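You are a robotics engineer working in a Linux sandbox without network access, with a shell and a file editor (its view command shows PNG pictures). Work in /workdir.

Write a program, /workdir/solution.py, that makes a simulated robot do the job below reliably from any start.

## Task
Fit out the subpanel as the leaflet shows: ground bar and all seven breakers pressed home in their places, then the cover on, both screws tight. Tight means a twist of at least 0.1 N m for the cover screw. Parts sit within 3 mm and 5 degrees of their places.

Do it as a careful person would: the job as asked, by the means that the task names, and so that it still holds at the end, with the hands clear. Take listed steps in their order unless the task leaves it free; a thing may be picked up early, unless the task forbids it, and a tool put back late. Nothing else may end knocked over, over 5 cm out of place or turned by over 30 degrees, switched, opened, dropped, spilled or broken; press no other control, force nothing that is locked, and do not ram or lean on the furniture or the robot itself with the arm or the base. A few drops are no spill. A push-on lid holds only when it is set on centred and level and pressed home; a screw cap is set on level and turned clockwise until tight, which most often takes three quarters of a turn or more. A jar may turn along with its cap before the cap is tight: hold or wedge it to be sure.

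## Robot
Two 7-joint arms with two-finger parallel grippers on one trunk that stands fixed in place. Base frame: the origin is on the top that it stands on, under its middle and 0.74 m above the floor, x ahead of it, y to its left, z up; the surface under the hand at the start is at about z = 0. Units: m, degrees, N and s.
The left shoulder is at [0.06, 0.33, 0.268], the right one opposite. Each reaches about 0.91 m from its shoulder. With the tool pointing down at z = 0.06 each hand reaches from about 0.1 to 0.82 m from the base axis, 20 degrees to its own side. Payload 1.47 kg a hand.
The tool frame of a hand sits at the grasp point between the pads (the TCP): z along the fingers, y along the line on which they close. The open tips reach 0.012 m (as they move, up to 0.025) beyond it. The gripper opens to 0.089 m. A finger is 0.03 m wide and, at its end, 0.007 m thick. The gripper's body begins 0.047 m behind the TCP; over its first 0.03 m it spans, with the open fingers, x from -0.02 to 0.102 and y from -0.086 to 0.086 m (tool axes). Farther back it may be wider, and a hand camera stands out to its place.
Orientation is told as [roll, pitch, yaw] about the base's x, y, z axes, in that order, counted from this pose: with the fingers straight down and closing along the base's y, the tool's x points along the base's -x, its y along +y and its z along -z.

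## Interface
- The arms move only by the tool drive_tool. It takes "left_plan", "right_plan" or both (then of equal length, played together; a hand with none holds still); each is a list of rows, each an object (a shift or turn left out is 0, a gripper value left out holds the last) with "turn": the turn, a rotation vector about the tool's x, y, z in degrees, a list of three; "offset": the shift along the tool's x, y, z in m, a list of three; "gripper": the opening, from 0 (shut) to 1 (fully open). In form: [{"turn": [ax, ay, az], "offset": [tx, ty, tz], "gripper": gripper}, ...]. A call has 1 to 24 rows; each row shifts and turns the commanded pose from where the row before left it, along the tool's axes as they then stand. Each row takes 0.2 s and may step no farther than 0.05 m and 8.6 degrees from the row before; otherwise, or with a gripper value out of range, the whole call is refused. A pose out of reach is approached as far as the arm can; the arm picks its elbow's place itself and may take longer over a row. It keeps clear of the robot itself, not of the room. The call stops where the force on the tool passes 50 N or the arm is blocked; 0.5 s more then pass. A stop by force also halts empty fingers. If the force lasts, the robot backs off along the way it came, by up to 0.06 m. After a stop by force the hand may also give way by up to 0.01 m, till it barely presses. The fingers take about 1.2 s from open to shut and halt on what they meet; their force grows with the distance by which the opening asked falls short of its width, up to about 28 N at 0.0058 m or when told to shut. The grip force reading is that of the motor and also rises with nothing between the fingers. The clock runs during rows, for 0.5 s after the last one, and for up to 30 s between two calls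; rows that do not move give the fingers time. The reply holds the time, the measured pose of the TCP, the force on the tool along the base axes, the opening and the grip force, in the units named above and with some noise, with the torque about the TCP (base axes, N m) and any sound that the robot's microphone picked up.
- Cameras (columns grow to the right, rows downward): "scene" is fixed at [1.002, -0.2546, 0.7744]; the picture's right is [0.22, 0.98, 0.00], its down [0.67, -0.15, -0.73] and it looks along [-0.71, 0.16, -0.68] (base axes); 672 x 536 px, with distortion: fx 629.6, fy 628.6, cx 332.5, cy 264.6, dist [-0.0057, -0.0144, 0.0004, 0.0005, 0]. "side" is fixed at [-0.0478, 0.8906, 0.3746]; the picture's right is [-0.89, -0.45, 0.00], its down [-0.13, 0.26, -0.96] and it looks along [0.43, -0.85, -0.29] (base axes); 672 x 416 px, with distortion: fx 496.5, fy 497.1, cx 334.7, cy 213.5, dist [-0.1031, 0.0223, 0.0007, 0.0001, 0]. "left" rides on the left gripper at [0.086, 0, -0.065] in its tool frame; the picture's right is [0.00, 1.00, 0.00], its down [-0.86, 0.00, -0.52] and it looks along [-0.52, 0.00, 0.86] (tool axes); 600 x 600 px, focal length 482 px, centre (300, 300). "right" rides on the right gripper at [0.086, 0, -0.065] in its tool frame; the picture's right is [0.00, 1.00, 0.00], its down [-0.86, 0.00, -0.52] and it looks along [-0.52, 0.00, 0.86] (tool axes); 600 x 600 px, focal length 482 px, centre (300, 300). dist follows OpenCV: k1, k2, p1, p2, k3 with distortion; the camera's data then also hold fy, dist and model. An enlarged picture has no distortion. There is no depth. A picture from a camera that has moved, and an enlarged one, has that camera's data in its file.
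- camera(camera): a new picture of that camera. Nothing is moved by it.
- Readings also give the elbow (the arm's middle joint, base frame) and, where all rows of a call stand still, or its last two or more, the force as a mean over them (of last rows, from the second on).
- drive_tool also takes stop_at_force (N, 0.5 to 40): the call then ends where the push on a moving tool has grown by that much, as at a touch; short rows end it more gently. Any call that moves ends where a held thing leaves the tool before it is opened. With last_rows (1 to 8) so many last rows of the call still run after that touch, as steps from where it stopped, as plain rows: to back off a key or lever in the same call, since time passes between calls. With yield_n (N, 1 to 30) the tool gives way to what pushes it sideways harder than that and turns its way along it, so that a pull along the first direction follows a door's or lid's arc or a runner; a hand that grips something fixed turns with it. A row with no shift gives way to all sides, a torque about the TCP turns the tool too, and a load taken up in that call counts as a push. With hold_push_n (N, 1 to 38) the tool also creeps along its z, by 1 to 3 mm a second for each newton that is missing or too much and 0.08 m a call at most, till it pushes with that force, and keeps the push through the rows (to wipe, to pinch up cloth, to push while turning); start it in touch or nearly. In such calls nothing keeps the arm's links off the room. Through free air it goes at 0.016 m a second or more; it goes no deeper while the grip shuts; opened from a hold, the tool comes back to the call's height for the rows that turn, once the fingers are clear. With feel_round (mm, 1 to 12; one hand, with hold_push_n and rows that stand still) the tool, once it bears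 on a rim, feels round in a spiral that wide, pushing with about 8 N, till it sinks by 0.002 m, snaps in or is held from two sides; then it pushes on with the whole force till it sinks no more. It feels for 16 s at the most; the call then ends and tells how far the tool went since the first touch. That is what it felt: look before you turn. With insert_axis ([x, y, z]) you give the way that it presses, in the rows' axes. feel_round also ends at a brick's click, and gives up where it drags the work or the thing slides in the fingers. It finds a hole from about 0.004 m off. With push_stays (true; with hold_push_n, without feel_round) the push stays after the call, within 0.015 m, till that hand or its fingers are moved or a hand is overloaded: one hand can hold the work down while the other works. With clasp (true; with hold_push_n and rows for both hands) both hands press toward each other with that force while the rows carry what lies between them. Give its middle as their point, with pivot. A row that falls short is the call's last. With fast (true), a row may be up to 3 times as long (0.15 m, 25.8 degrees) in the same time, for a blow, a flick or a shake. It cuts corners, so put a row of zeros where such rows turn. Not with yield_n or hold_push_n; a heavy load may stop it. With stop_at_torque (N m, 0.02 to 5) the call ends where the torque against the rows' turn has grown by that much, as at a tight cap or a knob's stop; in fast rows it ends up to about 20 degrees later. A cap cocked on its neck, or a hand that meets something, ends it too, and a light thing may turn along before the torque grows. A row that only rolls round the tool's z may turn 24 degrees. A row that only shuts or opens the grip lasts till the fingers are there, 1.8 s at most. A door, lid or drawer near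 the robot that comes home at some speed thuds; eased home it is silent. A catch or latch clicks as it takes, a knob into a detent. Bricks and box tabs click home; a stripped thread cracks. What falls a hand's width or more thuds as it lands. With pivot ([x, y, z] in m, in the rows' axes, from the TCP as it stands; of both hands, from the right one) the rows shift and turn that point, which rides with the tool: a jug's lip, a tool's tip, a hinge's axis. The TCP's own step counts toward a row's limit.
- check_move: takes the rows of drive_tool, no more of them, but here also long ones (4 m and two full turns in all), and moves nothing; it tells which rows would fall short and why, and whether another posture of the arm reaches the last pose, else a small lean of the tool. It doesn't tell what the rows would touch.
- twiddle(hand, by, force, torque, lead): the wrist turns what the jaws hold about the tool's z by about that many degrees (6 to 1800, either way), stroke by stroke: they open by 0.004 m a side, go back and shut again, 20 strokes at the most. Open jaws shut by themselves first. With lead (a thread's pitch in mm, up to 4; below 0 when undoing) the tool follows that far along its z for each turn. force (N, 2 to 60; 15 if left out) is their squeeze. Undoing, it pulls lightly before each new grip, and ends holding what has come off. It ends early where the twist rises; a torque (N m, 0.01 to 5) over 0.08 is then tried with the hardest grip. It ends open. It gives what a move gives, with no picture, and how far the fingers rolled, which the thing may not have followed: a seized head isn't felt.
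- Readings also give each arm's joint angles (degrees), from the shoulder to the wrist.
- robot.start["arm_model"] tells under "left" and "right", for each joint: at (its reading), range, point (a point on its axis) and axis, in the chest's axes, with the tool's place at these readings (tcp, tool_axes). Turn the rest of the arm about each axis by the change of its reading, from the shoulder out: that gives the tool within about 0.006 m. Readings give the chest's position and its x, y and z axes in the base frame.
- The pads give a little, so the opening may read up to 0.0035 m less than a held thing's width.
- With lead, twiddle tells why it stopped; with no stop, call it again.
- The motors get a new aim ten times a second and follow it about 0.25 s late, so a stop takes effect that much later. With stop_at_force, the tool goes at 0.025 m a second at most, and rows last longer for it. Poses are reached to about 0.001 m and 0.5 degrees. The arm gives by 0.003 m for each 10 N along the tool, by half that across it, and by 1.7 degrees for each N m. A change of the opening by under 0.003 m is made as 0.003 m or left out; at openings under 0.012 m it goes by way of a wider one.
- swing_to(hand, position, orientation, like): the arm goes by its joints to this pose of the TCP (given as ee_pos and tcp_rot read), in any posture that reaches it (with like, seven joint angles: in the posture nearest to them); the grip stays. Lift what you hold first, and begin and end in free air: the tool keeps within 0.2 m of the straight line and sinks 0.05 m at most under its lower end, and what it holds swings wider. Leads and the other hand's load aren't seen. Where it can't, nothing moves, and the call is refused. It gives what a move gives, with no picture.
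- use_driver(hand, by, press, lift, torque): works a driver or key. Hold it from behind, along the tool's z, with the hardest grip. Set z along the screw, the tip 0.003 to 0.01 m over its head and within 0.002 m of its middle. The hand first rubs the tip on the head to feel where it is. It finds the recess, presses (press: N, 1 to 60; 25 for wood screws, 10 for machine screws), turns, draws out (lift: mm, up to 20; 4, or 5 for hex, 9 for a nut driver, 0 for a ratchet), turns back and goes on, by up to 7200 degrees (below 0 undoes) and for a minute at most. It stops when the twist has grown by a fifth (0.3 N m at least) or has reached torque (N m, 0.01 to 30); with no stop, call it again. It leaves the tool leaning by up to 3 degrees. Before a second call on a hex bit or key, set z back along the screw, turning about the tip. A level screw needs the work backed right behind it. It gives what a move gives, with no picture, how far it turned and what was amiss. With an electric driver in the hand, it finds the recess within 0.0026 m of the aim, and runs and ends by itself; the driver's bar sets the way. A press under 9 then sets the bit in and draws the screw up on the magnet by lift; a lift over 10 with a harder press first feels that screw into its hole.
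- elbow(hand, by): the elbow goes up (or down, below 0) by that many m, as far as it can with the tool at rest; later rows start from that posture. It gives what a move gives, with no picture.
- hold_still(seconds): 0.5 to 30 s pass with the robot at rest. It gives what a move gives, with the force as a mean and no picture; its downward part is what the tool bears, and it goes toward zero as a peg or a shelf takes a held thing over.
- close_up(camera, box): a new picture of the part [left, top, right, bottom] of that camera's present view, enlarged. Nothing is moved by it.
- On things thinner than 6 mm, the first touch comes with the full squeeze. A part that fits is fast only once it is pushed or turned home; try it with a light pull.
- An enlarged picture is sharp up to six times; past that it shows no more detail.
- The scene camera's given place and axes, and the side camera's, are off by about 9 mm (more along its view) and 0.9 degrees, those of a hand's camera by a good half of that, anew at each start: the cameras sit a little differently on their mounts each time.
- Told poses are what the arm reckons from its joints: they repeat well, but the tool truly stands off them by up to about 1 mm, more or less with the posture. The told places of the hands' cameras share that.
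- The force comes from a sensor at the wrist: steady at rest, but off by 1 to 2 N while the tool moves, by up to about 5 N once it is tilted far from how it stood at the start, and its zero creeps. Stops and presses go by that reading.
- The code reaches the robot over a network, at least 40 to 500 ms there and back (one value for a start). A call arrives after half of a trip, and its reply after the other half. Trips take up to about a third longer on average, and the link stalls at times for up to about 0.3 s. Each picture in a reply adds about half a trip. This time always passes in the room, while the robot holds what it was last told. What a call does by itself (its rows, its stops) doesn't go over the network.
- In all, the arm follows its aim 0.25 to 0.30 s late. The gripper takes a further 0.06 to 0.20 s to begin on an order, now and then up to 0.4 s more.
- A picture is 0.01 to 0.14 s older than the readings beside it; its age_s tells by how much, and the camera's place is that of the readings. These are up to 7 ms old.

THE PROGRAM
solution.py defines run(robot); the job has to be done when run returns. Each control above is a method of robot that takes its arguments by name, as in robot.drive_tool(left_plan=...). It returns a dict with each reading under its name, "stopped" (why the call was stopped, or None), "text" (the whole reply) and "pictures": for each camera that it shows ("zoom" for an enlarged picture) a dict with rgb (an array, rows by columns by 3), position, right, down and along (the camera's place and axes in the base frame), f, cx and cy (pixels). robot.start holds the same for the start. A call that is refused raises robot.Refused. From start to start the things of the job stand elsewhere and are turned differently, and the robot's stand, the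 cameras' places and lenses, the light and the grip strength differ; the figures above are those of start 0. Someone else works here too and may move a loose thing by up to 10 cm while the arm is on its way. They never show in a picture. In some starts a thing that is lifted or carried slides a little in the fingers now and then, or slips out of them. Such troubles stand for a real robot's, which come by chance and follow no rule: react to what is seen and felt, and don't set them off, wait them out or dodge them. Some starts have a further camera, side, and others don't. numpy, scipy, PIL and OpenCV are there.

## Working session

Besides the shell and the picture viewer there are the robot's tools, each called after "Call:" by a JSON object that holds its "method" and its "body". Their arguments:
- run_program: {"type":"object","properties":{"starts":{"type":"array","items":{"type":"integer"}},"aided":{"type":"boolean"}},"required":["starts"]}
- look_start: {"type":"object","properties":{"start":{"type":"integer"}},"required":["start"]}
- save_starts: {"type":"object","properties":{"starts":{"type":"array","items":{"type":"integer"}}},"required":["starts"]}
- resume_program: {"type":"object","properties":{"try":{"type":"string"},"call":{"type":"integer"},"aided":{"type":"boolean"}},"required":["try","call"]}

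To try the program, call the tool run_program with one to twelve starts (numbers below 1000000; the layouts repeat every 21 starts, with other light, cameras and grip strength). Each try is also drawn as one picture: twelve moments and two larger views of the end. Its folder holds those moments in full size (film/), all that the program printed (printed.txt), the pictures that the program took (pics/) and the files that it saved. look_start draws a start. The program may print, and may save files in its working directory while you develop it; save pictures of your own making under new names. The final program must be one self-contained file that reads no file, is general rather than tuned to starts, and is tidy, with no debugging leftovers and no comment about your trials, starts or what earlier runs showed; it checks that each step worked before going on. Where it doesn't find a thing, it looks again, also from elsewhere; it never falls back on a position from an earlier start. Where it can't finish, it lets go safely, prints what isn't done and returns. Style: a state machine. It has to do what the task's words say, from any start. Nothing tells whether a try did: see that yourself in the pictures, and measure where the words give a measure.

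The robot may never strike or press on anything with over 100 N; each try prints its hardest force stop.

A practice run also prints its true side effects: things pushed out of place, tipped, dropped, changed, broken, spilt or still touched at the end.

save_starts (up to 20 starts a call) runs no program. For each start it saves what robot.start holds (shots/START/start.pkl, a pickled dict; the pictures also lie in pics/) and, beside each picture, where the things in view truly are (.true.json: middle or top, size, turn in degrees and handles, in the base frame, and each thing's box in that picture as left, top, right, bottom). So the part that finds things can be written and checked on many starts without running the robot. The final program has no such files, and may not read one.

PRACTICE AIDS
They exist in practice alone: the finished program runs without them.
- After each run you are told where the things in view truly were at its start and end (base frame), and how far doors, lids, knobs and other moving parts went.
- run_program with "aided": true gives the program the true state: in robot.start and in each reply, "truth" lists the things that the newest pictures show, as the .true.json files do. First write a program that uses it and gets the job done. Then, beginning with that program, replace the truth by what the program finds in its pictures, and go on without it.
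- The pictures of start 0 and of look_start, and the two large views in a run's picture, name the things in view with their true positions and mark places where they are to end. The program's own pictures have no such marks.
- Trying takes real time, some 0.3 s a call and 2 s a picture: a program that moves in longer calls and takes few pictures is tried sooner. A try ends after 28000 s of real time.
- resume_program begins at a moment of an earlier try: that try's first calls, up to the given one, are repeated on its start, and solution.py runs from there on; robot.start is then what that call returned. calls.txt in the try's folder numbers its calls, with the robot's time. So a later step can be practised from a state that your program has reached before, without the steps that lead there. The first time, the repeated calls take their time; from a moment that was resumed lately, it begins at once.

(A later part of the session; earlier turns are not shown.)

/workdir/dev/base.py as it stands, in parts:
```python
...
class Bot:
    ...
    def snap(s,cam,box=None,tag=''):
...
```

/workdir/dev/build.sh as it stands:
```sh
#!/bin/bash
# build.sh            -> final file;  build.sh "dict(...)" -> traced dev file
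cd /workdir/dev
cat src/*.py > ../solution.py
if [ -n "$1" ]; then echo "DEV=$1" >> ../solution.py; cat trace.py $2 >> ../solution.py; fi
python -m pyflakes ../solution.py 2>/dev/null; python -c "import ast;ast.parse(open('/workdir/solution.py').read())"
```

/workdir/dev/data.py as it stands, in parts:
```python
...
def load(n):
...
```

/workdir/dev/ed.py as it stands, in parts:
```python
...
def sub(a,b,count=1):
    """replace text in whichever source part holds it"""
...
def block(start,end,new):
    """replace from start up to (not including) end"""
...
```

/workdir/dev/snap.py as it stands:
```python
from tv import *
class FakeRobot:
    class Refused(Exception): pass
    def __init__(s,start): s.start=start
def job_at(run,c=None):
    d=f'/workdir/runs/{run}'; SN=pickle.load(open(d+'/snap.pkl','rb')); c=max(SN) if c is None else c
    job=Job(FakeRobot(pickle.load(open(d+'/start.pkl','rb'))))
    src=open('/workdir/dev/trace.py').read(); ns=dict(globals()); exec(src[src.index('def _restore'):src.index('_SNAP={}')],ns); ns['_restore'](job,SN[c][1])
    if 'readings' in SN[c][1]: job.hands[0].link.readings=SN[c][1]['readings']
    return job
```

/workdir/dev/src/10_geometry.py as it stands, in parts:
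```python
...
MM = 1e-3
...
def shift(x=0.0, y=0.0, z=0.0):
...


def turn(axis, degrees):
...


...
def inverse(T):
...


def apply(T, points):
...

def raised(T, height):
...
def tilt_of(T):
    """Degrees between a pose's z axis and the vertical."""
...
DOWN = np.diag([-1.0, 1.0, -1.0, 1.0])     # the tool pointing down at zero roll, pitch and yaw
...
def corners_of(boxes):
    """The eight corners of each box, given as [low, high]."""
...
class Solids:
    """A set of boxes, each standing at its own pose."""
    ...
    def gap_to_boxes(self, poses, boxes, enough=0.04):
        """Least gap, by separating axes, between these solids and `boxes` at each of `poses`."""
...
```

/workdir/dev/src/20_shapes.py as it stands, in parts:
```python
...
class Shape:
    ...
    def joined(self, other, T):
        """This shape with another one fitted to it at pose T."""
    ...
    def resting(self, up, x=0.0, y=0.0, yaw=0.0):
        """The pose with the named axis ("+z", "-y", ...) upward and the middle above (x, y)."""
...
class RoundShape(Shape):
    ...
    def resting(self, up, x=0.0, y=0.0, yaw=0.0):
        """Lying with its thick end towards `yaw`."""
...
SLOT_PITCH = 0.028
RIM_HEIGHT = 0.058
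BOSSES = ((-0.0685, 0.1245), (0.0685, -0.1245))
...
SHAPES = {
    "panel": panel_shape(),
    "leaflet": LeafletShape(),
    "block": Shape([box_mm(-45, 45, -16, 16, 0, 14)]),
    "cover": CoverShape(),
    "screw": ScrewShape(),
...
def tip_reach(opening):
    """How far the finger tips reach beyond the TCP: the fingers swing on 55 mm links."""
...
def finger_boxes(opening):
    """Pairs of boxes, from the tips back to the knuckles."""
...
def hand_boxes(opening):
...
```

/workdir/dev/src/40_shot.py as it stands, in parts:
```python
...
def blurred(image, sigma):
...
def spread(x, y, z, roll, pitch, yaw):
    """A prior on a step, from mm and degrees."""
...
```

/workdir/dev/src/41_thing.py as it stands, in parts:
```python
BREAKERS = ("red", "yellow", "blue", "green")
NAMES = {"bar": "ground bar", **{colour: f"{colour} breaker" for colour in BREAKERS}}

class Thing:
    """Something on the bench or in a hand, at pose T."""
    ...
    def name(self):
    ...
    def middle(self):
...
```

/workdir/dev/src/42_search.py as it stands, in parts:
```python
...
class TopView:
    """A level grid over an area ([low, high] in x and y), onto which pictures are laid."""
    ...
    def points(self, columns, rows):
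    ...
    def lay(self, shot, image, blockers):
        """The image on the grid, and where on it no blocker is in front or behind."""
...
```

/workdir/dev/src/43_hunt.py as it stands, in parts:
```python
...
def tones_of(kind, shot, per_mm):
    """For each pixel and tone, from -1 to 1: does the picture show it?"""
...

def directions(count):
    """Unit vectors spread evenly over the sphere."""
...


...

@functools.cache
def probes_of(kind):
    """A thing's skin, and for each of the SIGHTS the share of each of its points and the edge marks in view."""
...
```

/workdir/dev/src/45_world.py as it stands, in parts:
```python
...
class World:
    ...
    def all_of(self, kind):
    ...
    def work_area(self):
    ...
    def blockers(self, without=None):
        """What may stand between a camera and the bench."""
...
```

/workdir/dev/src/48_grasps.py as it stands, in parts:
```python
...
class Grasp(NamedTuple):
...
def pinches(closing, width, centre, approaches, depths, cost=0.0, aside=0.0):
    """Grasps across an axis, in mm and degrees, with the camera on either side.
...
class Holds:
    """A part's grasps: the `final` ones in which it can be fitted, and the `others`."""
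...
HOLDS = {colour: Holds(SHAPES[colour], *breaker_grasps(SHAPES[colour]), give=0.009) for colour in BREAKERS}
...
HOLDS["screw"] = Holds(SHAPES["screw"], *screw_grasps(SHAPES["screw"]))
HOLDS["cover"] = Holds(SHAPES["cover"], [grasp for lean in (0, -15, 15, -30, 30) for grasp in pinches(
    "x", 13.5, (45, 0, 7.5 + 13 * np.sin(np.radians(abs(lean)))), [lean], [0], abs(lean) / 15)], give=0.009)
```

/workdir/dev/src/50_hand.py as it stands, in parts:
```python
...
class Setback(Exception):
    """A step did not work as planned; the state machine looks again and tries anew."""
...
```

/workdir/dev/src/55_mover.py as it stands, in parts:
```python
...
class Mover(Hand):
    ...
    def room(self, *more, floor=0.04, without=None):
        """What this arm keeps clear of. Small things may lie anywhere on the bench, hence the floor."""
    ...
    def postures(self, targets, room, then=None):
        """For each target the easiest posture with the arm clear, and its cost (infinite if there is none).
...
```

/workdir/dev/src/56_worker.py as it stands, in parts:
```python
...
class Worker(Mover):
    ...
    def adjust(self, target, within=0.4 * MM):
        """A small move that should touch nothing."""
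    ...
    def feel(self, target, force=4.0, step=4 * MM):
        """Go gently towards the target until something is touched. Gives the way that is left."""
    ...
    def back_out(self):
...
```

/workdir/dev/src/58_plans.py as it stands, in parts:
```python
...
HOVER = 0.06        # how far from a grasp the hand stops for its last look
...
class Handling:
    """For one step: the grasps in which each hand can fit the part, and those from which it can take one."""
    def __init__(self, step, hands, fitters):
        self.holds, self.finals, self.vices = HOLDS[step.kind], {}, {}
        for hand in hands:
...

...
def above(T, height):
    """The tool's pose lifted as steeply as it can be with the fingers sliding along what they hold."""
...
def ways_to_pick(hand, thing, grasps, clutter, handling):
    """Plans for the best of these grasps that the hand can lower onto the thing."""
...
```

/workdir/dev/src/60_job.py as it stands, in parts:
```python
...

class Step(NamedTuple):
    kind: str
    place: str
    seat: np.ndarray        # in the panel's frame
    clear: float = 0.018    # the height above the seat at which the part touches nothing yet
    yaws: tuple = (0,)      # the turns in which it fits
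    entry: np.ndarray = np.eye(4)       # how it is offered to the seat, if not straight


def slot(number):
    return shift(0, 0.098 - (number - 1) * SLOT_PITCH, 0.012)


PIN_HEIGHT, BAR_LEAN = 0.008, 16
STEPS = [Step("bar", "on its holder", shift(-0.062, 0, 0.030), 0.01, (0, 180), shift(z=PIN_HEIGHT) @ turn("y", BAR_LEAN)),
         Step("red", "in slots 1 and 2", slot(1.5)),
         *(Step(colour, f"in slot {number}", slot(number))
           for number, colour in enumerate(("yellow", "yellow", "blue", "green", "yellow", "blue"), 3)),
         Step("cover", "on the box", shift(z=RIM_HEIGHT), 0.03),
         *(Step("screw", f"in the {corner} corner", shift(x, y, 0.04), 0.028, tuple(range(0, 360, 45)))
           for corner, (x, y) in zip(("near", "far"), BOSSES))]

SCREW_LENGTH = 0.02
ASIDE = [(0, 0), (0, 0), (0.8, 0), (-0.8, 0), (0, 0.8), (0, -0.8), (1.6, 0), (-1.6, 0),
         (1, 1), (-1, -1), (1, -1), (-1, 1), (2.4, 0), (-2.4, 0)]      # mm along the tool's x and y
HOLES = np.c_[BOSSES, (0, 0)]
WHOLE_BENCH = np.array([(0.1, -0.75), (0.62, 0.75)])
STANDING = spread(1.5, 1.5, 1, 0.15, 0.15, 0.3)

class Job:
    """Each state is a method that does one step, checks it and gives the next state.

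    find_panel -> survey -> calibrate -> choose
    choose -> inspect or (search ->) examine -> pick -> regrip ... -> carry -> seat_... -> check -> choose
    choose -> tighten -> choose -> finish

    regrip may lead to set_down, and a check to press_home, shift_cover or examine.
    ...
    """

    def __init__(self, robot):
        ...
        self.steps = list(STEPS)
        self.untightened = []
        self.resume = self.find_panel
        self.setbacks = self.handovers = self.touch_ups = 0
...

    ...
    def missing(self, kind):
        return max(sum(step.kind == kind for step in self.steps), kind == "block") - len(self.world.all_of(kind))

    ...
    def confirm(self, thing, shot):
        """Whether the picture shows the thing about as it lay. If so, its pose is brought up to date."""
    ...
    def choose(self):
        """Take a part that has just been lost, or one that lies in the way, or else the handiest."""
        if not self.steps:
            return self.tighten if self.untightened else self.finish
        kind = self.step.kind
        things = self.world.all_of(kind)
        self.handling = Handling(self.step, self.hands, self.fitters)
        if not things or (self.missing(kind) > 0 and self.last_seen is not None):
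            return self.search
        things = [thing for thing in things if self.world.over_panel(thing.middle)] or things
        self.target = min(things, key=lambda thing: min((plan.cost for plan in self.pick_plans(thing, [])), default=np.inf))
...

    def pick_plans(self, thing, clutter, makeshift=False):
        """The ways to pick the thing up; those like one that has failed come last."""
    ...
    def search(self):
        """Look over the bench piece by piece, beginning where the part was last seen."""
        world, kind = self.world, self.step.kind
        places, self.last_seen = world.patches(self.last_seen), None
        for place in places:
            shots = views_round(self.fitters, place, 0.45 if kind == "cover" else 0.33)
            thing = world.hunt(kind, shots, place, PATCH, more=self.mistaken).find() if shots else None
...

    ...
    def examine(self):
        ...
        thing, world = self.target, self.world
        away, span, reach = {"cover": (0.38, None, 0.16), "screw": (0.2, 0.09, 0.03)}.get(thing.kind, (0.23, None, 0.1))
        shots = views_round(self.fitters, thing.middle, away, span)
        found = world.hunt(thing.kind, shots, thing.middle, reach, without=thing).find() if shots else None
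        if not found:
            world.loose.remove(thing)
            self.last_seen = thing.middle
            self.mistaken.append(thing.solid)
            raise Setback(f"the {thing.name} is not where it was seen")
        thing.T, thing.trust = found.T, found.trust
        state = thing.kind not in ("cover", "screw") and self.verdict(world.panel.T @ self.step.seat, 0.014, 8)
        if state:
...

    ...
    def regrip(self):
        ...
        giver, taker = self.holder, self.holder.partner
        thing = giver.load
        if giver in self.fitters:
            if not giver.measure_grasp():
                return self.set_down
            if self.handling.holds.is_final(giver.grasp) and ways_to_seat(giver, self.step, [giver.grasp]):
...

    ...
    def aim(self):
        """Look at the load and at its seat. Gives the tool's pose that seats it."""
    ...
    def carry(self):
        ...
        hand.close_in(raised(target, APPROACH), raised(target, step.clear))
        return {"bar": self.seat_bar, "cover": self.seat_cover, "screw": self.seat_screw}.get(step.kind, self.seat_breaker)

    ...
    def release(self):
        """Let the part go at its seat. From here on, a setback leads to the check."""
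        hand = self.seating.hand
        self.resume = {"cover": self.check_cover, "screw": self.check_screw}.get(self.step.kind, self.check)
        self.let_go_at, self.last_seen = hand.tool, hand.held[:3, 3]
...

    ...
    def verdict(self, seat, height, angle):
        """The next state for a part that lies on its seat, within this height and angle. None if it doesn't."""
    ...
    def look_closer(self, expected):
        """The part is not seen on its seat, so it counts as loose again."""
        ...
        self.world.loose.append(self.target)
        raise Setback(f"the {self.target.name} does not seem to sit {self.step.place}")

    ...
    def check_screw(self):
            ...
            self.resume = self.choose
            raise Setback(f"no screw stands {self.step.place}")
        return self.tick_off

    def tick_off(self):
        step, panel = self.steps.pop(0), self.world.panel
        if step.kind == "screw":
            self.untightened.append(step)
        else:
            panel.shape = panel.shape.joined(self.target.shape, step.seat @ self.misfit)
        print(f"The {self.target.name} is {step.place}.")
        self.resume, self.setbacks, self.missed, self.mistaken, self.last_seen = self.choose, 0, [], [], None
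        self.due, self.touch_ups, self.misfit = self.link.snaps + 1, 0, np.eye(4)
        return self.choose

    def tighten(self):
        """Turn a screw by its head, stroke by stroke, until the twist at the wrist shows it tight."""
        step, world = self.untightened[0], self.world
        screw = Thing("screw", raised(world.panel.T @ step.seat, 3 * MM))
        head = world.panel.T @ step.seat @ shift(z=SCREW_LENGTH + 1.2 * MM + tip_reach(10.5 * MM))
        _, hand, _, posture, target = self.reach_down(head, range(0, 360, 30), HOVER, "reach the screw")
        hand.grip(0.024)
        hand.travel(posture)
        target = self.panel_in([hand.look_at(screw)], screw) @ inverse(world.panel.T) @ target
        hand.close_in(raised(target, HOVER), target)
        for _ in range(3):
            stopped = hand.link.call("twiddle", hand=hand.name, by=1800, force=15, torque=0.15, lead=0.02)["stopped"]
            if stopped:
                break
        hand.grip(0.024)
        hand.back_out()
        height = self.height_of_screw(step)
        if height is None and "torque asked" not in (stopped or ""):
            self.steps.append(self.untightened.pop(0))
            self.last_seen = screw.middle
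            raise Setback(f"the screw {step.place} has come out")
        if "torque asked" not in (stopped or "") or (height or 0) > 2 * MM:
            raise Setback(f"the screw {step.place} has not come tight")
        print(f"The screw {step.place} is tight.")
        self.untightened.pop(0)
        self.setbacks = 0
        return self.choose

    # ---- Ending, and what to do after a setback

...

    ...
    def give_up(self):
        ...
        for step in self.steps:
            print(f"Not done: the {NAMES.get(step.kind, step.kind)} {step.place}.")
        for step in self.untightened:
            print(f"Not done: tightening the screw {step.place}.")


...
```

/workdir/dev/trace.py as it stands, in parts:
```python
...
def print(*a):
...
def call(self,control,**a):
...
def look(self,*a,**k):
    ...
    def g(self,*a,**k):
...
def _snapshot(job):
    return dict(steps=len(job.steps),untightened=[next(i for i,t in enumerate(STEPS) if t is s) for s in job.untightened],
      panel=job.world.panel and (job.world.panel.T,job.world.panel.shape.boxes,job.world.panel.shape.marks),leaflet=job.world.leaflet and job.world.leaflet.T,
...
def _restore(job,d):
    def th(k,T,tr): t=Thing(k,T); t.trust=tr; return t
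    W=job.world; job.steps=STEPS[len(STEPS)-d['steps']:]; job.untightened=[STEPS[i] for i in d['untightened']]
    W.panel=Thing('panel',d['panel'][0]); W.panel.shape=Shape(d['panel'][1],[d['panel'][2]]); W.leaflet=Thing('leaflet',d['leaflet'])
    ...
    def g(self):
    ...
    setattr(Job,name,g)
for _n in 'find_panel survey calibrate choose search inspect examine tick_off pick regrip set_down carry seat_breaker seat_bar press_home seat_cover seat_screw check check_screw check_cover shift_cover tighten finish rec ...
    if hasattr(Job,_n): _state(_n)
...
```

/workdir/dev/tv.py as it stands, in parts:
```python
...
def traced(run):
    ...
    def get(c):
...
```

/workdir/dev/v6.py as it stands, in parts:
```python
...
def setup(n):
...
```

```bash
cd /workdir/dev; cat > e13.py <<'E'
from ed import *
sub('''NAMES = {"bar": "ground bar", ''','''NAMES = {"bar": "ground bar", "driver": "screwdriver", ''')
sub('''@functools.cache
def makeshift_grasps(kind):''','''def driver_grasps():
    """Final: from behind. Before that, across the front or the back of its handle."""
    across = [grasp for z in (139, 174) for grasp in pinches("y", 32, (0, 0, z), [-86.4, -66, -106], [16, 9, 5])]
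    return pinches("y", 32, (0, 0, 158), [0], [0]), [grasp._replace(G=turn("z", roll) @ grasp.G)
                                                     for grasp in across for roll in (0, -15, 15, -30, 30, 180)]


@functools.cache
def makeshift_grasps(kind):''')
sub('''HOLDS["cover"] =''','''HOLDS["driver"] = Holds(SHAPES["driver"], *driver_grasps(), give=0.008)
HOLDS["cover"] =''')
sub("self.holds, self.finals, self.vices = HOLDS[step.kind], {}, {}","self.holds, self.finals, self.vices = step.holds or HOLDS[step.kind], {}, {}")
block('class Step(NamedTuple):','ASIDE = [','''class Step(NamedTuple):
    kind: str
    goal: str
    action: str             # the state that does it, once the part is held above its seat
    seat: np.ndarray        # in the panel's frame
    clear: float = 0.018    # the height above the seat at which the part touches nothing yet
    yaws: tuple = (0,)      # the turns in which it fits
    entry: np.ndarray = np.eye(4)       # how it is offered to the seat, if not straight
    holds: Holds = None     # the grasps for this step, if not the part's usual ones


def slot(number):
    return shift(0, 0.098 - (number - 1) * SLOT_PITCH, 0.012)


PIN_HEIGHT, BAR_LEAN, SCREW_LENGTH = 0.008, 16, 0.02
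ANY_YAW = tuple(range(0, 360, 45))
SCREWS = list(zip(("near", "far"), BOSSES))
STEPS = [Step("bar", "ground bar on its holder", "seat_bar", shift(-0.062, 0, 0.030), 0.01, (0, 180),
              shift(z=PIN_HEIGHT) @ turn("y", BAR_LEAN)),
         Step("red", "red breaker in slots 1 and 2", "seat_breaker", slot(1.5)),
         *(Step(colour, f"{colour} breaker in slot {number}", "seat_breaker", slot(number))
           for number, colour in enumerate(("yellow", "yellow", "blue", "green", "yellow", "blue"), 3)),
         Step("cover", "cover on the box", "seat_cover", shift(z=RIM_HEIGHT), 0.03),
         *(Step("screw", f"{which} screw in its hole", "seat_screw", shift(*at, 0.04), 0.028, ANY_YAW) for which, at in SCREWS),
         *(Step("driver", f"{which} screw tight", "tighten", shift(*at, 0.064), 0.018, ANY_YAW) for which, at in SCREWS)]

''')
sub('''    choose -> tighten -> choose -> finish
''','''    With the screwdriver: ... carry -> tighten -> choose, and at last ... carry -> put_back -> check_driver -> finish
''')
sub("        self.untightened = []\n","")
sub('''        if not self.steps:
            return self.tighten if self.untightened else self.finish
        kind = self.step.kind
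        things = self.world.all_of(kind)
        self.handling = Handling(self.step, self.hands, self.fitters)
''','''        if not self.steps:
            return self.finish
        kind = self.step.kind
        things = self.world.all_of(kind)
        self.handling = Handling(self.step, self.hands, self.fitters)
        if self.holder:
            return self.regrip
''')
sub('''        return max(sum(step.kind == kind for step in self.steps), kind == "block") - len(self.world.all_of(kind))''',
'''        wanted = 1 if kind in ("block", "driver") else sum(step.kind == kind for step in self.steps)
        return wanted - len(self.world.all_of(kind))''')
sub('''        world, kind = self.world, self.step.kind
        places, self.last_seen''','''        world, kind = self.world, self.step.kind
        if kind == "driver" and self.last_seen is None:
            self.last_seen = orange_spot(self.overview.shots, world.work_area(), Solids(world.blockers()))
        places, self.last_seen''')
sub('''def directions(count):''','''def orange_spot(shots, area, blockers):
    """The place where these pictures show most of the screwdriver's colour."""
    view = TopView(area, 0.02, 4 * MM)
    laid, seen = np.float32([view.lay(shot, tones_of("driver", shot, 1)[..., 0], blockers) for shot in shots]).swapaxes(0, 1)
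    orange = (seen * (laid > 0.5)).sum(0) / np.maximum(seen.sum(0), 1)
    return view.points(*cv2.minMaxLoc(blurred(orange, 3))[3])


def directions(count):''')
sub('''        away, span, reach = {"cover": (0.38, None, 0.16), "screw": (0.2, 0.09, 0.03)}.get(thing.kind, (0.23, None, 0.1))
''','''        away, span, reach = CLOSE_LOOKS.get(thing.kind, (0.23, None, 0.1))
''')
sub('''STANDING = spread(''','''CLOSE_LOOKS = {"cover": (0.38, None, 0.16), "screw": (0.2, 0.09, 0.03), "driver": (0.28, None, 0.16)}     # distance, span, reach
STANDING = spread(''')
sub('''thing.kind not in ("cover", "screw") and self.verdict(''','''thing.kind in ("bar", *BREAKERS) and self.verdict(''')
sub('''        world.loose.remove(thing)
        self.last_seen, self.handovers,''','''        world.loose.remove(thing)
        if thing.kind == "driver" and self.steps[-1].action != "put_back":
            holds = Holds(thing.shape, [grasp], self.handling.holds.others)
            self.steps.append(Step("driver", "screwdriver back in its place", "put_back", inverse(world.panel.T) @ T, holds=holds))
        self.last_seen, self.handovers,''')
sub('''        thing = giver.load
        if giver in self.fitters:''','''        thing = giver.load
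        if thing.kind != self.step.kind:
            return self.set_down
        if giver in self.fitters:''')
sub('''        return {"bar": self.seat_bar, "cover": self.seat_cover, "screw": self.seat_screw}.get(step.kind, self.seat_breaker)''','''        return getattr(self, step.action)''')
sub('''        self.resume = {"cover": self.check_cover, "screw": self.check_screw}.get(self.step.kind, self.check)''',
'''        checks = {"cover": self.check_cover, "screw": self.check_screw, "driver": self.check_driver}
        self.resume = checks.get(self.step.kind, self.check)''')
sub('''f"the {self.target.name} does not seem to sit {self.step.place}"''','''f"the pictures don't show the {self.step.goal}"''')
sub('''f"no screw stands {self.step.place}"''','''f"the pictures don't show the {self.step.goal}"''')
block('''    def tick_off(self):''','''    # ---- Ending''','''    def tick_off(self):
        step, panel = self.steps.pop(0), self.world.panel
        if step.kind not in ("screw", "driver"):
            panel.shape = panel.shape.joined(self.target.shape, step.seat @ self.misfit)
        print(f"Done: {step.goal}.")
        self.resume, self.setbacks, self.missed, self.mistaken, self.last_seen = self.choose, 0, [], [], None
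        self.due, self.touch_ups, self.handovers, self.misfit = self.link.snaps + 1, 0, 0, np.eye(4)
        return self.choose

    # ---- Working with the screwdriver

    def tighten(self):
        """Set the tip over the screw's head, and drive until the twist shows it tight."""
        hand, target = self.seating.hand, self.aim()
        hand.adjust(raised(target, 0.012))
        for _ in range(6):
            reply = hand.link.call("use_driver", hand=hand.name, by=3600, press=10, lift=4, torque=0.25)
            if reply["stopped"]:
                break
        hand.back_out()
        return self.tick_off

    def put_back(self):
        hand, target = self.seating.hand, self.aim()
        hand.adjust(raised(target, 8 * MM), 1 * MM)
        if hand.feel(raised(target, -1 * MM), 2.5, 1 * MM) > 7 * MM:
            raise Setback("something lies in the screwdriver's place")
        return self.release()

    def check_driver(self):
        thing = self.target
        thing.T = self.world.panel.T @ self.step.seat
        if not self.confirm(thing, self.view(thing.middle, 0.28, self.fitters).look()):
            return self.look_closer(thing.T)
        self.world.loose.append(thing)
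        return self.tick_off

''')
sub('''            print(f"Not done: the {NAMES.get(step.kind, step.kind)} {step.place}.")
        for step in self.untightened:
            print(f"Not done: tightening the screw {step.place}.")
''','''            print(f"Not done: {step.goal}.")
''')
# trace
sub('''steps=len(job.steps),untightened=[next(i for i,t in enumerate(STEPS) if t is s) for s in job.untightened],''','''todo=[next((i for i,t in enumerate(STEPS) if t is s),None) if s.holds is None else (s.seat,tuple(s.holds.final[0])) for s in job.steps],''')
sub('''job.steps=STEPS[len(STEPS)-d['steps']:]; job.untightened=[STEPS[i] for i in d['untightened']]''','''job.steps=[STEPS[i] if isinstance(i,int) else Step("driver","screwdriver back in its place","put_back",i[0],holds=Holds(SHAPES['driver'],[Grasp(*i[1])],HOLDS['driver'].others)) for i in d['todo']] if 'todo' in d else STEPS[11-d['steps']:]''')
sub("shift_cover tighten finish","shift_cover tighten put_back check_driver finish")
E
python e13.py; ./build.sh; cat > w7.py <<'E'
from snap import *
import time
truth={0:(215,-126),1:(206,143),2:(217,289),4:(172,348),8:(174,249),10:(220,-46),11:(223,-119),17:(147,451)}
yaw={0:-76,1:-60,2:-94,4:-99,8:-94,10:-87,11:-89,17:-92}
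for n in (21,22,23,25,29,32,38):
    run=f'029_start{n}'; get,S,F=traced(run); SN=pickle.load(open(f'/workdir/runs/{run}/snap.pkl','rb'))
    c0=min(c for c in SN if SN[c][0]=='survey'); c1=min(c for c in SN if SN[c][0]=='calibrate'); c2=min(c for c in SN if SN[c][0]=='tighten')
    t=time.time(); job=job_at(run,c2); W=job.world; t1=time.time()-t
    shots=[get(s['call'])[0] for s in S if c0<s['call']<=c1]
    for s in shots: s.hand.mount=next(h.mount for h in job.hands if h.name==s.hand.name)
    print(n,c2,orange_spot(shots,W.work_area(),Solids(W.blockers()))*1000,truth[n%21],round(t1,1))
    th=Thing('driver',SHAPES['driver'].resting('+z',*np.array(truth[n%21])*MM,yaw[n%21]+180)); W.loose.append(th)
    t=time.time(); P=sorted(job.pick_plans(th,[]),key=lambda p:p.cost)
    print('  ',len(P),round(time.time()-t,1),[(p.hand.name,round(p.cost,1),(apply(p.grasp.G,(0,0,tip_reach(.032)))*1000).round().tolist(),round(tilt_of(th.T@p.grasp.G@DOWN)),p.grasp.play) for p in P[:3]], {h.name:[round(g.cost,1) for g in job.handling.finals[h]] for h in job.hands})
E
python w7.py
```

```text
21 684 [ 212.   -115.75   20.  ] (215, -126) 0.8
   90 1.2 [('left', np.float64(3.0), [5.0, -1.0, 139.0], 15, 0.014), ('left', np.float64(3.5), [5.0, -1.0, 139.0], 15, 0.014), ('left', np.float64(3.5), [5.0, 0.0, 139.0], 0, 0.014)] {'left': [np.float64(0.2), np.float64(0.2)], 'right': [np.float64(0.2), np.float64(0.2)]}
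22 674 [200.   152.24  20.  ] (206, 143) 0.6
   47 0.9 [('right', np.float64(3.2), [5.0, 0.0, 139.0], 0, 0.014), ('right', np.float64(3.3), [9.0, 0.0, 138.0], 0, 0.014), ('right', np.float64(3.7), [5.0, -1.0, 139.0], 15, 0.014)] {'left': [np.float64(0.4), np.float64(0.4)], 'right': []}
23 691 [216.   300.65  20.  ] (217, 289) 0.5
   0 0.0 [] {'left': [np.float64(0.1), np.float64(0.1)], 'right': []}
25 636 [172.   356.08  20.  ] (172, 348) 0.5
   20 0.4 [('left', np.float64(7.2), [5.0, 0.0, 172.0], 20, 0.014), ('left', np.float64(7.5), [8.0, 0.0, 170.0], 20, 0.014), ('left', np.float64(7.6), [5.0, 0.0, 172.0], 20, 0.014)] {'left': [np.float64(0.1), np.float64(0.1)], 'right': []}
29 649 [180.   344.08  20.  ] (174, 249) 0.6
   2 0.1 [('left', np.float64(17.3), [5.0, 1.0, 139.0], 15, 0.007), ('left', np.float64(17.6), [5.0, 1.0, 139.0], 15, 0.007)] {'left': [np.float64(0.1), np.float64(0.1)], 'right': []}
32 635 [ 380.   -536.49   20.  ] (223, -119) 0.7
   30 0.4 [('left', np.float64(3.7), [5.0, -1.0, 139.0], 15, 0.014), ('right', np.float64(4.2), [5.0, -1.0, 139.0], 15, 0.014), ('left', np.float64(4.8), [5.0, -1.0, 174.0], 15, 0.014)] {'left': [np.float64(0.2), np.float64(0.2)], 'right': [np.float64(0.1), np.float64(0.1)]}
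38 712 [144.   464.48  20.  ] (147, 451) 0.5
   66 1.0 [('left', np.float64(5.2), [4.0, -1.0, 172.0], 25, 0.014), ('left', np.float64(5.7), [5.0, 0.0, 172.0], 20, 0.014), ('left', np.float64(5.8), [5.0, 0.0, 174.0], 0, 0.014)] {'left': [np.float64(0.1), np.float64(0.1)], 'right': []}
```

```bash
cd /workdir/dev; cat > w8.py <<'E'
from snap import *
truth={2:(217,289,-94),8:(174,249,-94)}
for n in (23,29):
    run=f'029_start{n}'; SN=pickle.load(open(f'/workdir/runs/{run}/snap.pkl','rb')); c2=min(c for c in SN if SN[c][0]=='tighten'); job=job_at(run,c2); W=job.world
    x,y,a=truth[n%21]; th=Thing('driver',SHAPES['driver'].resting('+z',x*MM,y*MM,a+180)); print(n,W.panel.T[:3,3],[(t.kind,t.middle*1000) for t in W.loose]); W.loose.append(th)
    h=job.fitters[0]; room=h.room(floor=-.05,without=th)
    for g in HOLDS['driver'].others:
        T=th.T@g.G; lean=tilt_of(T@DOWN)
        low=apply(T,corners_of(finger_boxes(g.width)[:4]))[...,2].min()
        if lean>50 or low<.6*MM: continue
        tip=apply(g.G,(0,0,tip_reach(.032)))*1000
        if np.hypot(*tip[:2])>6: continue
        gaps=room.gap_to_boxes(np.array([above(T,z) for z in (1.2*MM,.01,.03,.06)]),hand_boxes(g.opening-.007),.02)
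        q,c=h.postures([above(T,HOVER)],h.room(floor=0),T[None])
        print(tip.round(),(T[:3,2]).round(2),T[1,0].round(),round(low*1000,1),round(gaps.min()*1000,1),gaps.min(0).argmin(),c.round(1))
E
python w8.py
```

```text
23 [ 0.35  0.34 -0.  ] [('block', array([208.  , 468.65,   7.  ]))]
[  5.   0. 139.] [-0.  0. -1.] -1.0 9.6 -4.1 5 [inf]
[  5.  -1. 139.] [ 0.26 -0.02 -0.97] -1.0 3.8 -16.5 15 [inf]
[  5.   1. 139.] [-0.26  0.02 -0.97] -1.0 3.8 -10.0 5 [1.4]
[  5.   0. 139.] [-0.  0. -1.] 1.0 9.6 -4.1 4 [inf]
[  5.  -1. 139.] [ 0.26 -0.02 -0.97] 1.0 3.8 -16.5 15 [inf]
[  5.   1. 139.] [-0.26  0.02 -0.97] 1.0 3.8 -10.0 4 [1.3]
[  5.   0. 137.] [-0.02 -0.35 -0.94] -1.0 4.7 -6.4 7 [inf]
[  5.   0. 137.] [-0.02 -0.35 -0.94] 1.0 4.7 -6.4 6 [inf]
[  5.   0. 140.] [ 0.02  0.33 -0.94] -1.0 4.9 -5.9 7 [inf]
[  5.   0. 140.] [ 0.02  0.33 -0.94] 1.0 4.9 -5.9 6 [inf]
[  5.   0. 174.] [-0.  0. -1.] -1.0 11.8 -3.8 5 [inf]
[  5.  -1. 174.] [ 0.26 -0.02 -0.97] -1.0 6.0 -15.5 15 [inf]
[  5.   1. 174.] [-0.26  0.02 -0.97] -1.0 6.0 -12.3 5 [1.3]
[  4.  -2. 174.] [ 0.5  -0.04 -0.87] -1.0 0.9 -45.3 15 [inf]
[  4.   2. 174.] [-0.5   0.03 -0.87] -1.0 0.9 -27.4 9 [0.4]
[  5.   0. 174.] [-0.  0. -1.] 1.0 11.8 -3.8 4 [inf]
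[  5.  -1. 174.] [ 0.26 -0.02 -0.97] 1.0 6.0 -15.5 15 [inf]
[  5.   1. 174.] [-0.26  0.02 -0.97] 1.0 6.0 -12.3 4 [1.3]
[  4.  -2. 174.] [ 0.5  -0.04 -0.87] 1.0 0.9 -45.3 15 [inf]
[  4.   2. 174.] [-0.5   0.03 -0.87] 1.0 0.9 -27.4 8 [0.1]
[  5.   0. 172.] [-0.02 -0.35 -0.94] -1.0 6.9 -7.2 5 [2.5]
[  4.  -1. 172.] [ 0.21 -0.37 -0.91] -1.0 1.3 1.5 5 [inf]
[  4.   1. 172.] [-0.26 -0.33 -0.91] -1.0 1.3 -15.2 9 [0.8]
[  5.   0. 172.] [-0.02 -0.35 -0.94] 1.0 6.9 -7.2 4 [2.]
[  4.  -1. 172.] [ 0.21 -0.37 -0.91] 1.0 1.3 1.5 4 [inf]
[  4.   1. 172.] [-0.26 -0.33 -0.91] 1.0 1.3 -15.2 8 [0.5]
[  5.   0. 175.] [ 0.02  0.33 -0.94] -1.0 7.1 -5.7 5 [inf]
[  5.  -1. 175.] [ 0.27  0.32 -0.91] -1.0 1.4 -15.1 15 [inf]
[  5.   1. 175.] [-0.22  0.35 -0.91] -1.0 1.4 -14.9 9 [1.2]
[  5.   0. 175.] [ 0.02  0.33 -0.94] 1.0 7.1 -5.7 4 [inf]
[  5.  -1. 175.] [ 0.27  0.32 -0.91] 1.0 1.4 -15.1 15 [inf]
[  5.   1. 175.] [-0.22  0.35 -0.91] 1.0 1.4 -14.9 8 [1.2]
29 [ 0.34  0.34 -0.  ] [('block', array([208.  , 468.08,   7.  ]))]
[  5.   0. 139.] [-0.  0. -1.] -1.0 9.6 1.3 8 [inf]
[  5.  -1. 139.] [ 0.26 -0.02 -0.97] -1.0 3.8 -51.6 15 [inf]
[  5.   1. 139.] [-0.26  0.02 -0.97] -1.0 3.8 1.7 9 [4.9]
[  5.   0. 139.] [-0.  0. -1.] 1.0 9.6 1.3 9 [inf]
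[  5.  -1. 139.] [ 0.26 -0.02 -0.97] 1.0 3.8 -51.6 15 [inf]
[  5.   1. 139.] [-0.26  0.02 -0.97] 1.0 3.8 1.7 8 [4.6]
[  5.   0. 137.] [-0.02 -0.35 -0.94] -1.0 4.7 1.3 8 [inf]
[  5.   0. 137.] [-0.02 -0.35 -0.94] 1.0 4.7 1.3 9 [inf]
[  5.   0. 140.] [ 0.02  0.33 -0.94] -1.0 4.9 6.7 8 [inf]
[  5.   0. 140.] [ 0.02  0.33 -0.94] 1.0 4.9 6.7 9 [inf]
[  5.   0. 174.] [-0.  0. -1.] -1.0 11.8 1.7 8 [inf]
[  5.  -1. 174.] [ 0.26 -0.02 -0.97] -1.0 6.0 -56.5 15 [inf]
[  5.   1. 174.] [-0.26  0.02 -0.97] -1.0 6.0 -0.2 9 [inf]
[  4.  -2. 174.] [ 0.5  -0.04 -0.87] -1.0 0.9 -87.2 15 [inf]
[  4.   2. 174.] [-0.5   0.03 -0.87] -1.0 0.9 -17.9 9 [0.8]
[  5.   0. 174.] [-0.  0. -1.] 1.0 11.8 1.7 9 [inf]
[  5.  -1. 174.] [ 0.26 -0.02 -0.97] 1.0 6.0 -56.5 15 [inf]
[  5.   1. 174.] [-0.26  0.02 -0.97] 1.0 6.0 -0.2 8 [inf]
[  4.  -2. 174.] [ 0.5  -0.04 -0.87] 1.0 0.9 -87.2 15 [inf]
[  4.   2. 174.] [-0.5   0.03 -0.87] 1.0 0.9 -17.9 8 [0.5]
[  5.   0. 172.] [-0.02 -0.35 -0.94] -1.0 6.9 3.1 8 [inf]
[  4.  -1. 172.] [ 0.21 -0.37 -0.91] -1.0 1.3 -27.9 11 [inf]
[  4.   1. 172.] [-0.26 -0.33 -0.91] -1.0 1.3 -1.4 9 [2.7]
[  5.   0. 172.] [-0.02 -0.35 -0.94] 1.0 6.9 3.1 9 [inf]
[  4.  -1. 172.] [ 0.21 -0.37 -0.91] 1.0 1.3 -27.9 11 [inf]
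[  4.   1. 172.] [-0.26 -0.33 -0.91] 1.0 1.3 -1.4 8 [2.3]
[  5.   0. 175.] [ 0.02  0.33 -0.94] -1.0 7.1 1.3 8 [inf]
[  5.  -1. 175.] [ 0.27  0.32 -0.91] -1.0 1.4 -32.2 11 [inf]
[  5.   1. 175.] [-0.22  0.35 -0.91] -1.0 1.4 0.9 9 [1.8]
[  5.   0. 175.] [ 0.02  0.33 -0.94] 1.0 7.1 1.3 9 [inf]
[  5.  -1. 175.] [ 0.27  0.32 -0.91] 1.0 1.4 -32.2 11 [inf]
[  5.   1. 175.] [-0.22  0.35 -0.91] 1.0 1.4 0.9 8 [2.]
```

```bash
cd /workdir/dev; cat fake.py; cat > w9.py <<'E'
from fake import *
import time
DR={}
for n in range(21):
    S,X=load(n); DR[n]=[t for t in X['truth'].values() if 'driver' in t['name']][0], [t for t in X['truth'].values() if 'block' in t['name'] or 'holder' in t['name'] or 'stand' in t['name']]
    if n==0: print([t['name'] for t in X['truth'].values()])
pickle.dump(DR,open('dr.pkl','wb'))
E
python w9.py
```

```text
from v6 import *
class FakeRobot:
    class Refused(Exception): pass
    def __init__(s,start): s.start=start
def rig(n):
    S,X,sv,W,area=setup(n); link=Link(FakeRobot(X['start'])); L=Mover(link,'left'); R=Mover(link,'right'); L.world=R.world=W; L.partner=R; R.partner=L
    hands=[h for h in(L,R) if np.linalg.norm(W.panel.middle[:2]-h.arm.shoulder[:2])<.66]
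    first={}
    for t in X['truth'].values():
        if t['name']=='steel cover': W.loose.append(Thing('cover',SHAPES['cover'].resting('+z',*t['centre'][:2],t['yaw']+90)))
        if t['name']=='screw block': W.loose.append(Thing('block',SHAPES['block'].resting('+z',*t['centre'][:2],90)))
    close={}
    for s,(tag,tg) in zip(S,X['tags']):
        k={v:k for k,v in KN.items()}.get(tag) or {'ground bar':'bar','cover screw':'screw'}.get(tag)
        if k:
            f=search(k,[s],np.array(tg[:2])+[[-.04],[.04]],W.blockers())
            if f: W.loose+=f; close[f[0]]=s
            else: print(n,'not found',tag,tg)
    for t in truths(X,'cover screw'):
        if not any(th.kind=='screw' and np.linalg.norm(th.middle-t['centre'])<.01 for th in W.loose):
            W.loose+=search('screw',sv,np.array(t['centre'][:2])+[[-.02],[.02]],W.blockers())
    return S,X,W,L,R,hands,close
['steel cover', 'red double breaker', 'yellow breaker', 'yellow breaker', 'blue breaker', 'green breaker', 'yellow breaker', 'blue breaker', 'ground bar', 'cover screw', 'cover screw', 'subpanel leaflet', 'subpanel screwdriver', 'screw block', 'red handwheel', 'blue handwheel', 'bonnet nut', 'bonnet nut', 'blue handwheel', 'red handwheel', 'bonnet nut']
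```

```bash
cd /workdir/dev; cat > w10.py <<'E'
from v6 import *
from snap import FakeRobot
import time
DR=pickle.load(open('dr.pkl','rb'))
def djob(n):
    S,X,sv,W0,area=setup(n); job=Job(FakeRobot(X['start'])); W=job.world; W.panel,W.leaflet=W0.panel,W0.leaflet
    job.fitters=[h for h in job.hands if np.linalg.norm(W.panel.middle[:2]-h.arm.shoulder[:2])<.66]
    for s in STEPS[1:9]: W.panel.shape=W.panel.shape.joined(SHAPES[s.kind],s.seat)
    d,b=DR[n]; W.loose=[Thing('block',SHAPES['block'].resting('+z',*b[0]['centre'][:2],90))]
    th=Thing('driver',SHAPES['driver'].resting('+z',*d['centre'][:2],d['yaw']+180)); W.loose.append(th)
    job.steps=STEPS[11:]; job.handling=Handling(job.step,job.hands,job.fitters); return job,th
if __name__=='__main__':
  for n in range(21):
    job,th=djob(n); out=[]
    for h in job.hands:
        P=sorted(ways_to_pick(h,th,HOLDS['driver'].others,[],job.handling),key=lambda p:p.cost)
        out.append(f"{h.name[0]}{'*' if h in job.fitters else ' '} {len(P):3d} "+(f"{P[0].cost:4.1f} {(apply(P[0].grasp.G,(0,0,tip_reach(.032)))*1000).round()} {(th.T@P[0].grasp.G)[:3,2].round(1)}" if P else '')+f" fin {min([g.cost for g in job.handling.finals[h]],default=-1):.1f}")
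    print(n,(th.middle*1000).round()[:2],' | '.join(out))
E
python w10.py
```

```text
0 [ 215. -126.] l*  40  3.1 [  5.  -1. 139.] [ 0.3  0.1 -1. ] fin 0.2 | r*  42  3.9 [  5.  -1. 139.] [ 0.3  0.1 -1. ] fin 0.2
1 [206. 143.] l*  35  5.7 [  9.   0. 176.] [-0.2  0.3 -0.9] fin 0.3 | r*  12  3.3 [  5.   0. 139.] [-0.  0. -1.] fin -1.0
2 [217. 289.] l*   0  fin 0.1 | r    0  fin -1.0
3 [ 215. -102.] l*  14  3.7 [  5.  -1. 139.] [ 0.3 -0.  -1. ] fin 0.2 | r*  16  3.8 [  5.  -1. 139.] [ 0.3 -0.  -1. ] fin 0.2
4 [172. 348.] l*  20  7.3 [  5.   0. 172.] [-0.1 -0.3 -0.9] fin 0.1 | r    0  fin -1.0
5 [211. 378.] l*   8  6.1 [  4.  -1. 172.] [ 0.2 -0.3 -0.9] fin 0.1 | r    0  fin -1.0
6 [201. 297.] l*   0  fin 0.1 | r    0  fin -1.0
7 [ 218. -115.] l*  18  3.8 [  5.  -1. 139.] [ 0.3 -0.  -1. ] fin 0.2 | r*  18  4.1 [  5.  -1. 139.] [ 0.3 -0.  -1. ] fin 0.2
8 [174. 249.] l*   4 15.0 [  5.   1. 175.] [-0.2  0.3 -0.9] fin 0.1 | r    0  fin -1.0
9 [206. 282.] l*   0  fin 0.1 | r    0  fin -1.0
10 [220. -46.] l*  16  3.6 [  5.  -1. 139.] [ 0.3  0.  -1. ] fin 0.2 | r*  18  3.7 [  5.  -1. 139.] [ 0.3  0.  -1. ] fin 0.1
11 [ 223. -119.] l*  12  3.8 [  5.  -1. 139.] [ 0.3  0.  -1. ] fin 0.2 | r*  15  4.3 [  5.  -1. 139.] [ 0.3  0.  -1. ] fin 0.2
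12 [ 164. -135.] l*  60  2.0 [  9.   0. 138.] [-0.  0. -1.] fin 0.2 | r*  64  2.6 [  9.   0. 138.] [-0.  0. -1.] fin 0.2
13 [195. -36.] l*  42  2.3 [  5.   0. 139.] [ 0.  0. -1.] fin 0.2 | r*  36  2.3 [  5.   0. 139.] [ 0.  0. -1.] fin 0.1
14 [ 215. -147.] l*  24  3.1 [  5.  -1. 139.] [ 0.3  0.  -1. ] fin 0.2 | r*  26  4.2 [  5.  -1. 139.] [ 0.3  0.  -1. ] fin 0.1
15 [220. 366.] l*   4  7.1 [  4.  -1. 172.] [ 0.2 -0.3 -0.9] fin 0.1 | r    0  fin -1.0
16 [159.  99.] l*  10  8.9 [  5.   0. 175.] [-0.   0.3 -0.9] fin 3.3 | r*   7  6.9 [  5.  -1. 139.] [ 0.3  0.  -1. ] fin -1.0
17 [147. 451.] l*  68  4.9 [  5.   0. 172.] [-0.  -0.3 -0.9] fin 0.1 | r    0  fin -1.0
18 [176. 396.] l*  10  5.7 [  4.  -1. 172.] [ 0.1 -0.4 -0.9] fin 0.1 | r    0  fin -1.0
19 [178.  99.] l*  36  4.0 [  5.   0. 140.] [ 0.1  0.3 -0.9] fin 0.3 | r*  36  2.4 [  5.   0. 139.] [ 0. -0. -1.] fin 0.8
20 [160. 196.] l*  16 11.3 [  5.   1. 175.] [-0.2  0.3 -0.9] fin 0.4 | r*   0  fin -1.0
```

```bash
cd /workdir/dev; cat > w11.py <<'E'
from w10 import *
def sample_grasps(count,zr,width):
    d=np.random.default_rng(0); out=[]
    for z,pitch,roll,depth in d.uniform((zr[0],-50,-30,-3),(zr[1],50,30,8),(count,4)):
        if depth+15*abs(np.sin(np.radians(pitch)))*.5<4: continue
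        for g in pinches('y',width,(0,0,z),[-86.4+pitch],[depth]): out.append((g._replace(G=turn('z',roll)@g.G),(round(z),round(pitch),round(roll),round(depth))))
    return out
A=sample_grasps(1500,(135,180),32); B=sample_grasps(1500,(50,84),6)
for n in (2,6,9,8,20,16,15,5,4):
    job,th=djob(n); print(n,th.middle*1000)
    job.handling.effort=lambda h,g:0
    for name,L in (('handle',A),('shaft',B)):
      for h in job.hands:
        lab={id(g.G):l for g,l in L}
        P=sorted(sum([ways_to_pick(h,th,[g for g,_ in L[k:k+500]],[],job.handling) for k in range(0,len(L),500)],[]),key=lambda p:p.cost)
        if P: print('  ',name,h.name,len(P),[(round(float(p.cost),1),lab[id(p.grasp.G)],round(p.grasp.play*1000)) for p in P[:4]])
E
python w11.py
```

```text
2 [217.  289.   12.2]
   handle left 2 [(10.2, (160, 30, -15, 0), 7), (10.4, (160, 30, -15, 0), 7)]
   shaft left 24 [(4.3, (68, -26, -10, 1), 14), (4.6, (74, -28, -9, 1), 14), (4.6, (52, -16, -4, 2), 14), (5.3, (74, -28, -9, 1), 14)]
6 [201.  297.   12.2]
   handle left 14 [(4.5, (167, 31, -15, 2), 14), (4.9, (167, 31, -15, 2), 14), (5.1, (170, 29, -21, 1), 14), (5.2, (170, 29, -21, 1), 14)]
   shaft left 88 [(2.3, (61, -32, 3, 1), 14), (2.5, (69, -35, 4, 0), 14), (2.5, (61, -32, 3, 1), 14), (2.6, (69, -35, 4, 0), 14)]
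   shaft right 18 [(2.6, (53, -19, 7, 2), 14), (2.7, (61, -17, 6, 3), 14), (2.9, (58, -13, 6, 3), 14), (3.0, (53, -19, 7, 2), 14)]
9 [206.  282.   12.2]
   handle left 9 [(5.6, (171, 39, -10, 1), 14), (5.6, (167, 40, -9, 0), 14), (6.2, (176, 33, -9, 2), 14), (6.6, (173, 32, -7, 2), 14)]
   shaft left 40 [(3.6, (68, -26, -10, 1), 14), (3.8, (65, -21, -8, 2), 14), (4.0, (74, -28, -9, 1), 14), (4.0, (68, -26, -10, 1), 14)]
   shaft right 2 [(4.5, (68, -26, -10, 1), 14), (6.3, (68, -26, -10, 1), 7)]
8 [174.  249.   12.2]
   handle left 245 [(2.7, (135, -29, 8, 0), 14), (2.7, (139, -35, 4, 1), 14), (2.9, (139, -35, 4, 1), 14), (2.9, (136, -40, 4, 0), 14)]
   shaft left 270 [(1.7, (53, -19, 7, 2), 14), (1.8, (69, -16, 16, 2), 14), (1.8, (72, -11, 20, 3), 14), (1.8, (73, -18, 13, 2), 14)]
   shaft right 150 [(0.9, (59, -9, 10, 5), 14), (1.0, (58, -13, 6, 3), 14), (1.0, (77, -3, 16, 4), 14), (1.1, (60, -10, 5, 5), 14)]
20 [160.  196.   12.2]
   handle left 327 [(2.0, (137, -15, 20, 2), 14), (2.0, (135, -29, 8, 0), 14), (2.0, (137, -15, 20, 2), 14), (2.0, (139, -28, 9, 3), 14)]
   handle right 40 [(2.0, (137, -15, 20, 2), 14), (2.4, (137, -15, 20, 2), 14), (2.5, (139, -28, 9, 3), 14), (2.5, (135, -29, 8, 0), 14)]
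   shaft left 376 [(1.3, (53, -18, 3, 2), 14), (1.3, (58, -13, 6, 3), 14), (1.3, (56, -13, 3, 2), 14), (1.3, (53, -19, 7, 2), 14)]
   shaft right 308 [(0.7, (73, -4, 9, 4), 14), (0.7, (76, -5, 9, 4), 14), (0.8, (54, 0, 12, 5), 14), (0.8, (77, -6, 10, 3), 14)]
16 [159.   99.   12.2]
   handle left 242 [(1.5, (140, -10, -9, 4), 14), (1.9, (172, -25, -17, 1), 14), (1.9, (171, -18, -14, 3), 14), (1.9, (140, -11, -20, 3), 14)]
   handle right 126 [(1.6, (156, -7, -5, 3), 14), (1.6, (161, -5, -20, 5), 14), (1.6, (159, -4, -17, 5), 14), (1.6, (179, -8, -19, 6), 14)]
   shaft left 392 [(0.5, (55, -4, -2, 4), 14), (0.5, (72, -5, 0, 4), 14), (0.6, (56, -2, 5, 5), 14), (0.6, (55, 2, 4, 6), 14)]
   shaft right 388 [(0.3, (56, 1, -2, 5), 14), (0.3, (66, 1, 3, 7), 14), (0.4, (55, 2, 4, 6), 14), (0.4, (68, -1, -4, 7), 14)]
15 [220.  366.   12.2]
   handle left 47 [(2.4, (170, 29, -21, 1), 14), (2.8, (170, 29, -21, 1), 14), (3.0, (160, 30, -15, 0), 14), (3.2, (167, 31, -15, 2), 14)]
5 [211.  378.   12.2]
   handle left 100 [(2.2, (160, 30, -15, 0), 14), (2.2, (170, 29, -21, 1), 14), (2.4, (172, 21, -14, 3), 14), (2.4, (178, 14, -8, 3), 14)]
4 [172.  348.   12.2]
   handle left 218 [(2.1, (175, 31, -12, 3), 14), (2.3, (176, 33, -9, 2), 14), (2.4, (167, 31, -15, 2), 14), (2.4, (139, 35, -4, 4), 14)]
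   shaft left 77 [(2.9, (78, 17, 19, 3), 14), (2.9, (79, -14, 24, 3), 14), (3.0, (79, -14, 24, 3), 14), (3.2, (83, -12, 21, 4), 14)]
   shaft right 28 [(2.1, (64, 1, 25, 4), 14), (2.2, (80, -3, 25, 5), 14), (2.3, (64, -1, 26, 4), 14), (2.6, (78, -3, 26, 4), 14)]
```

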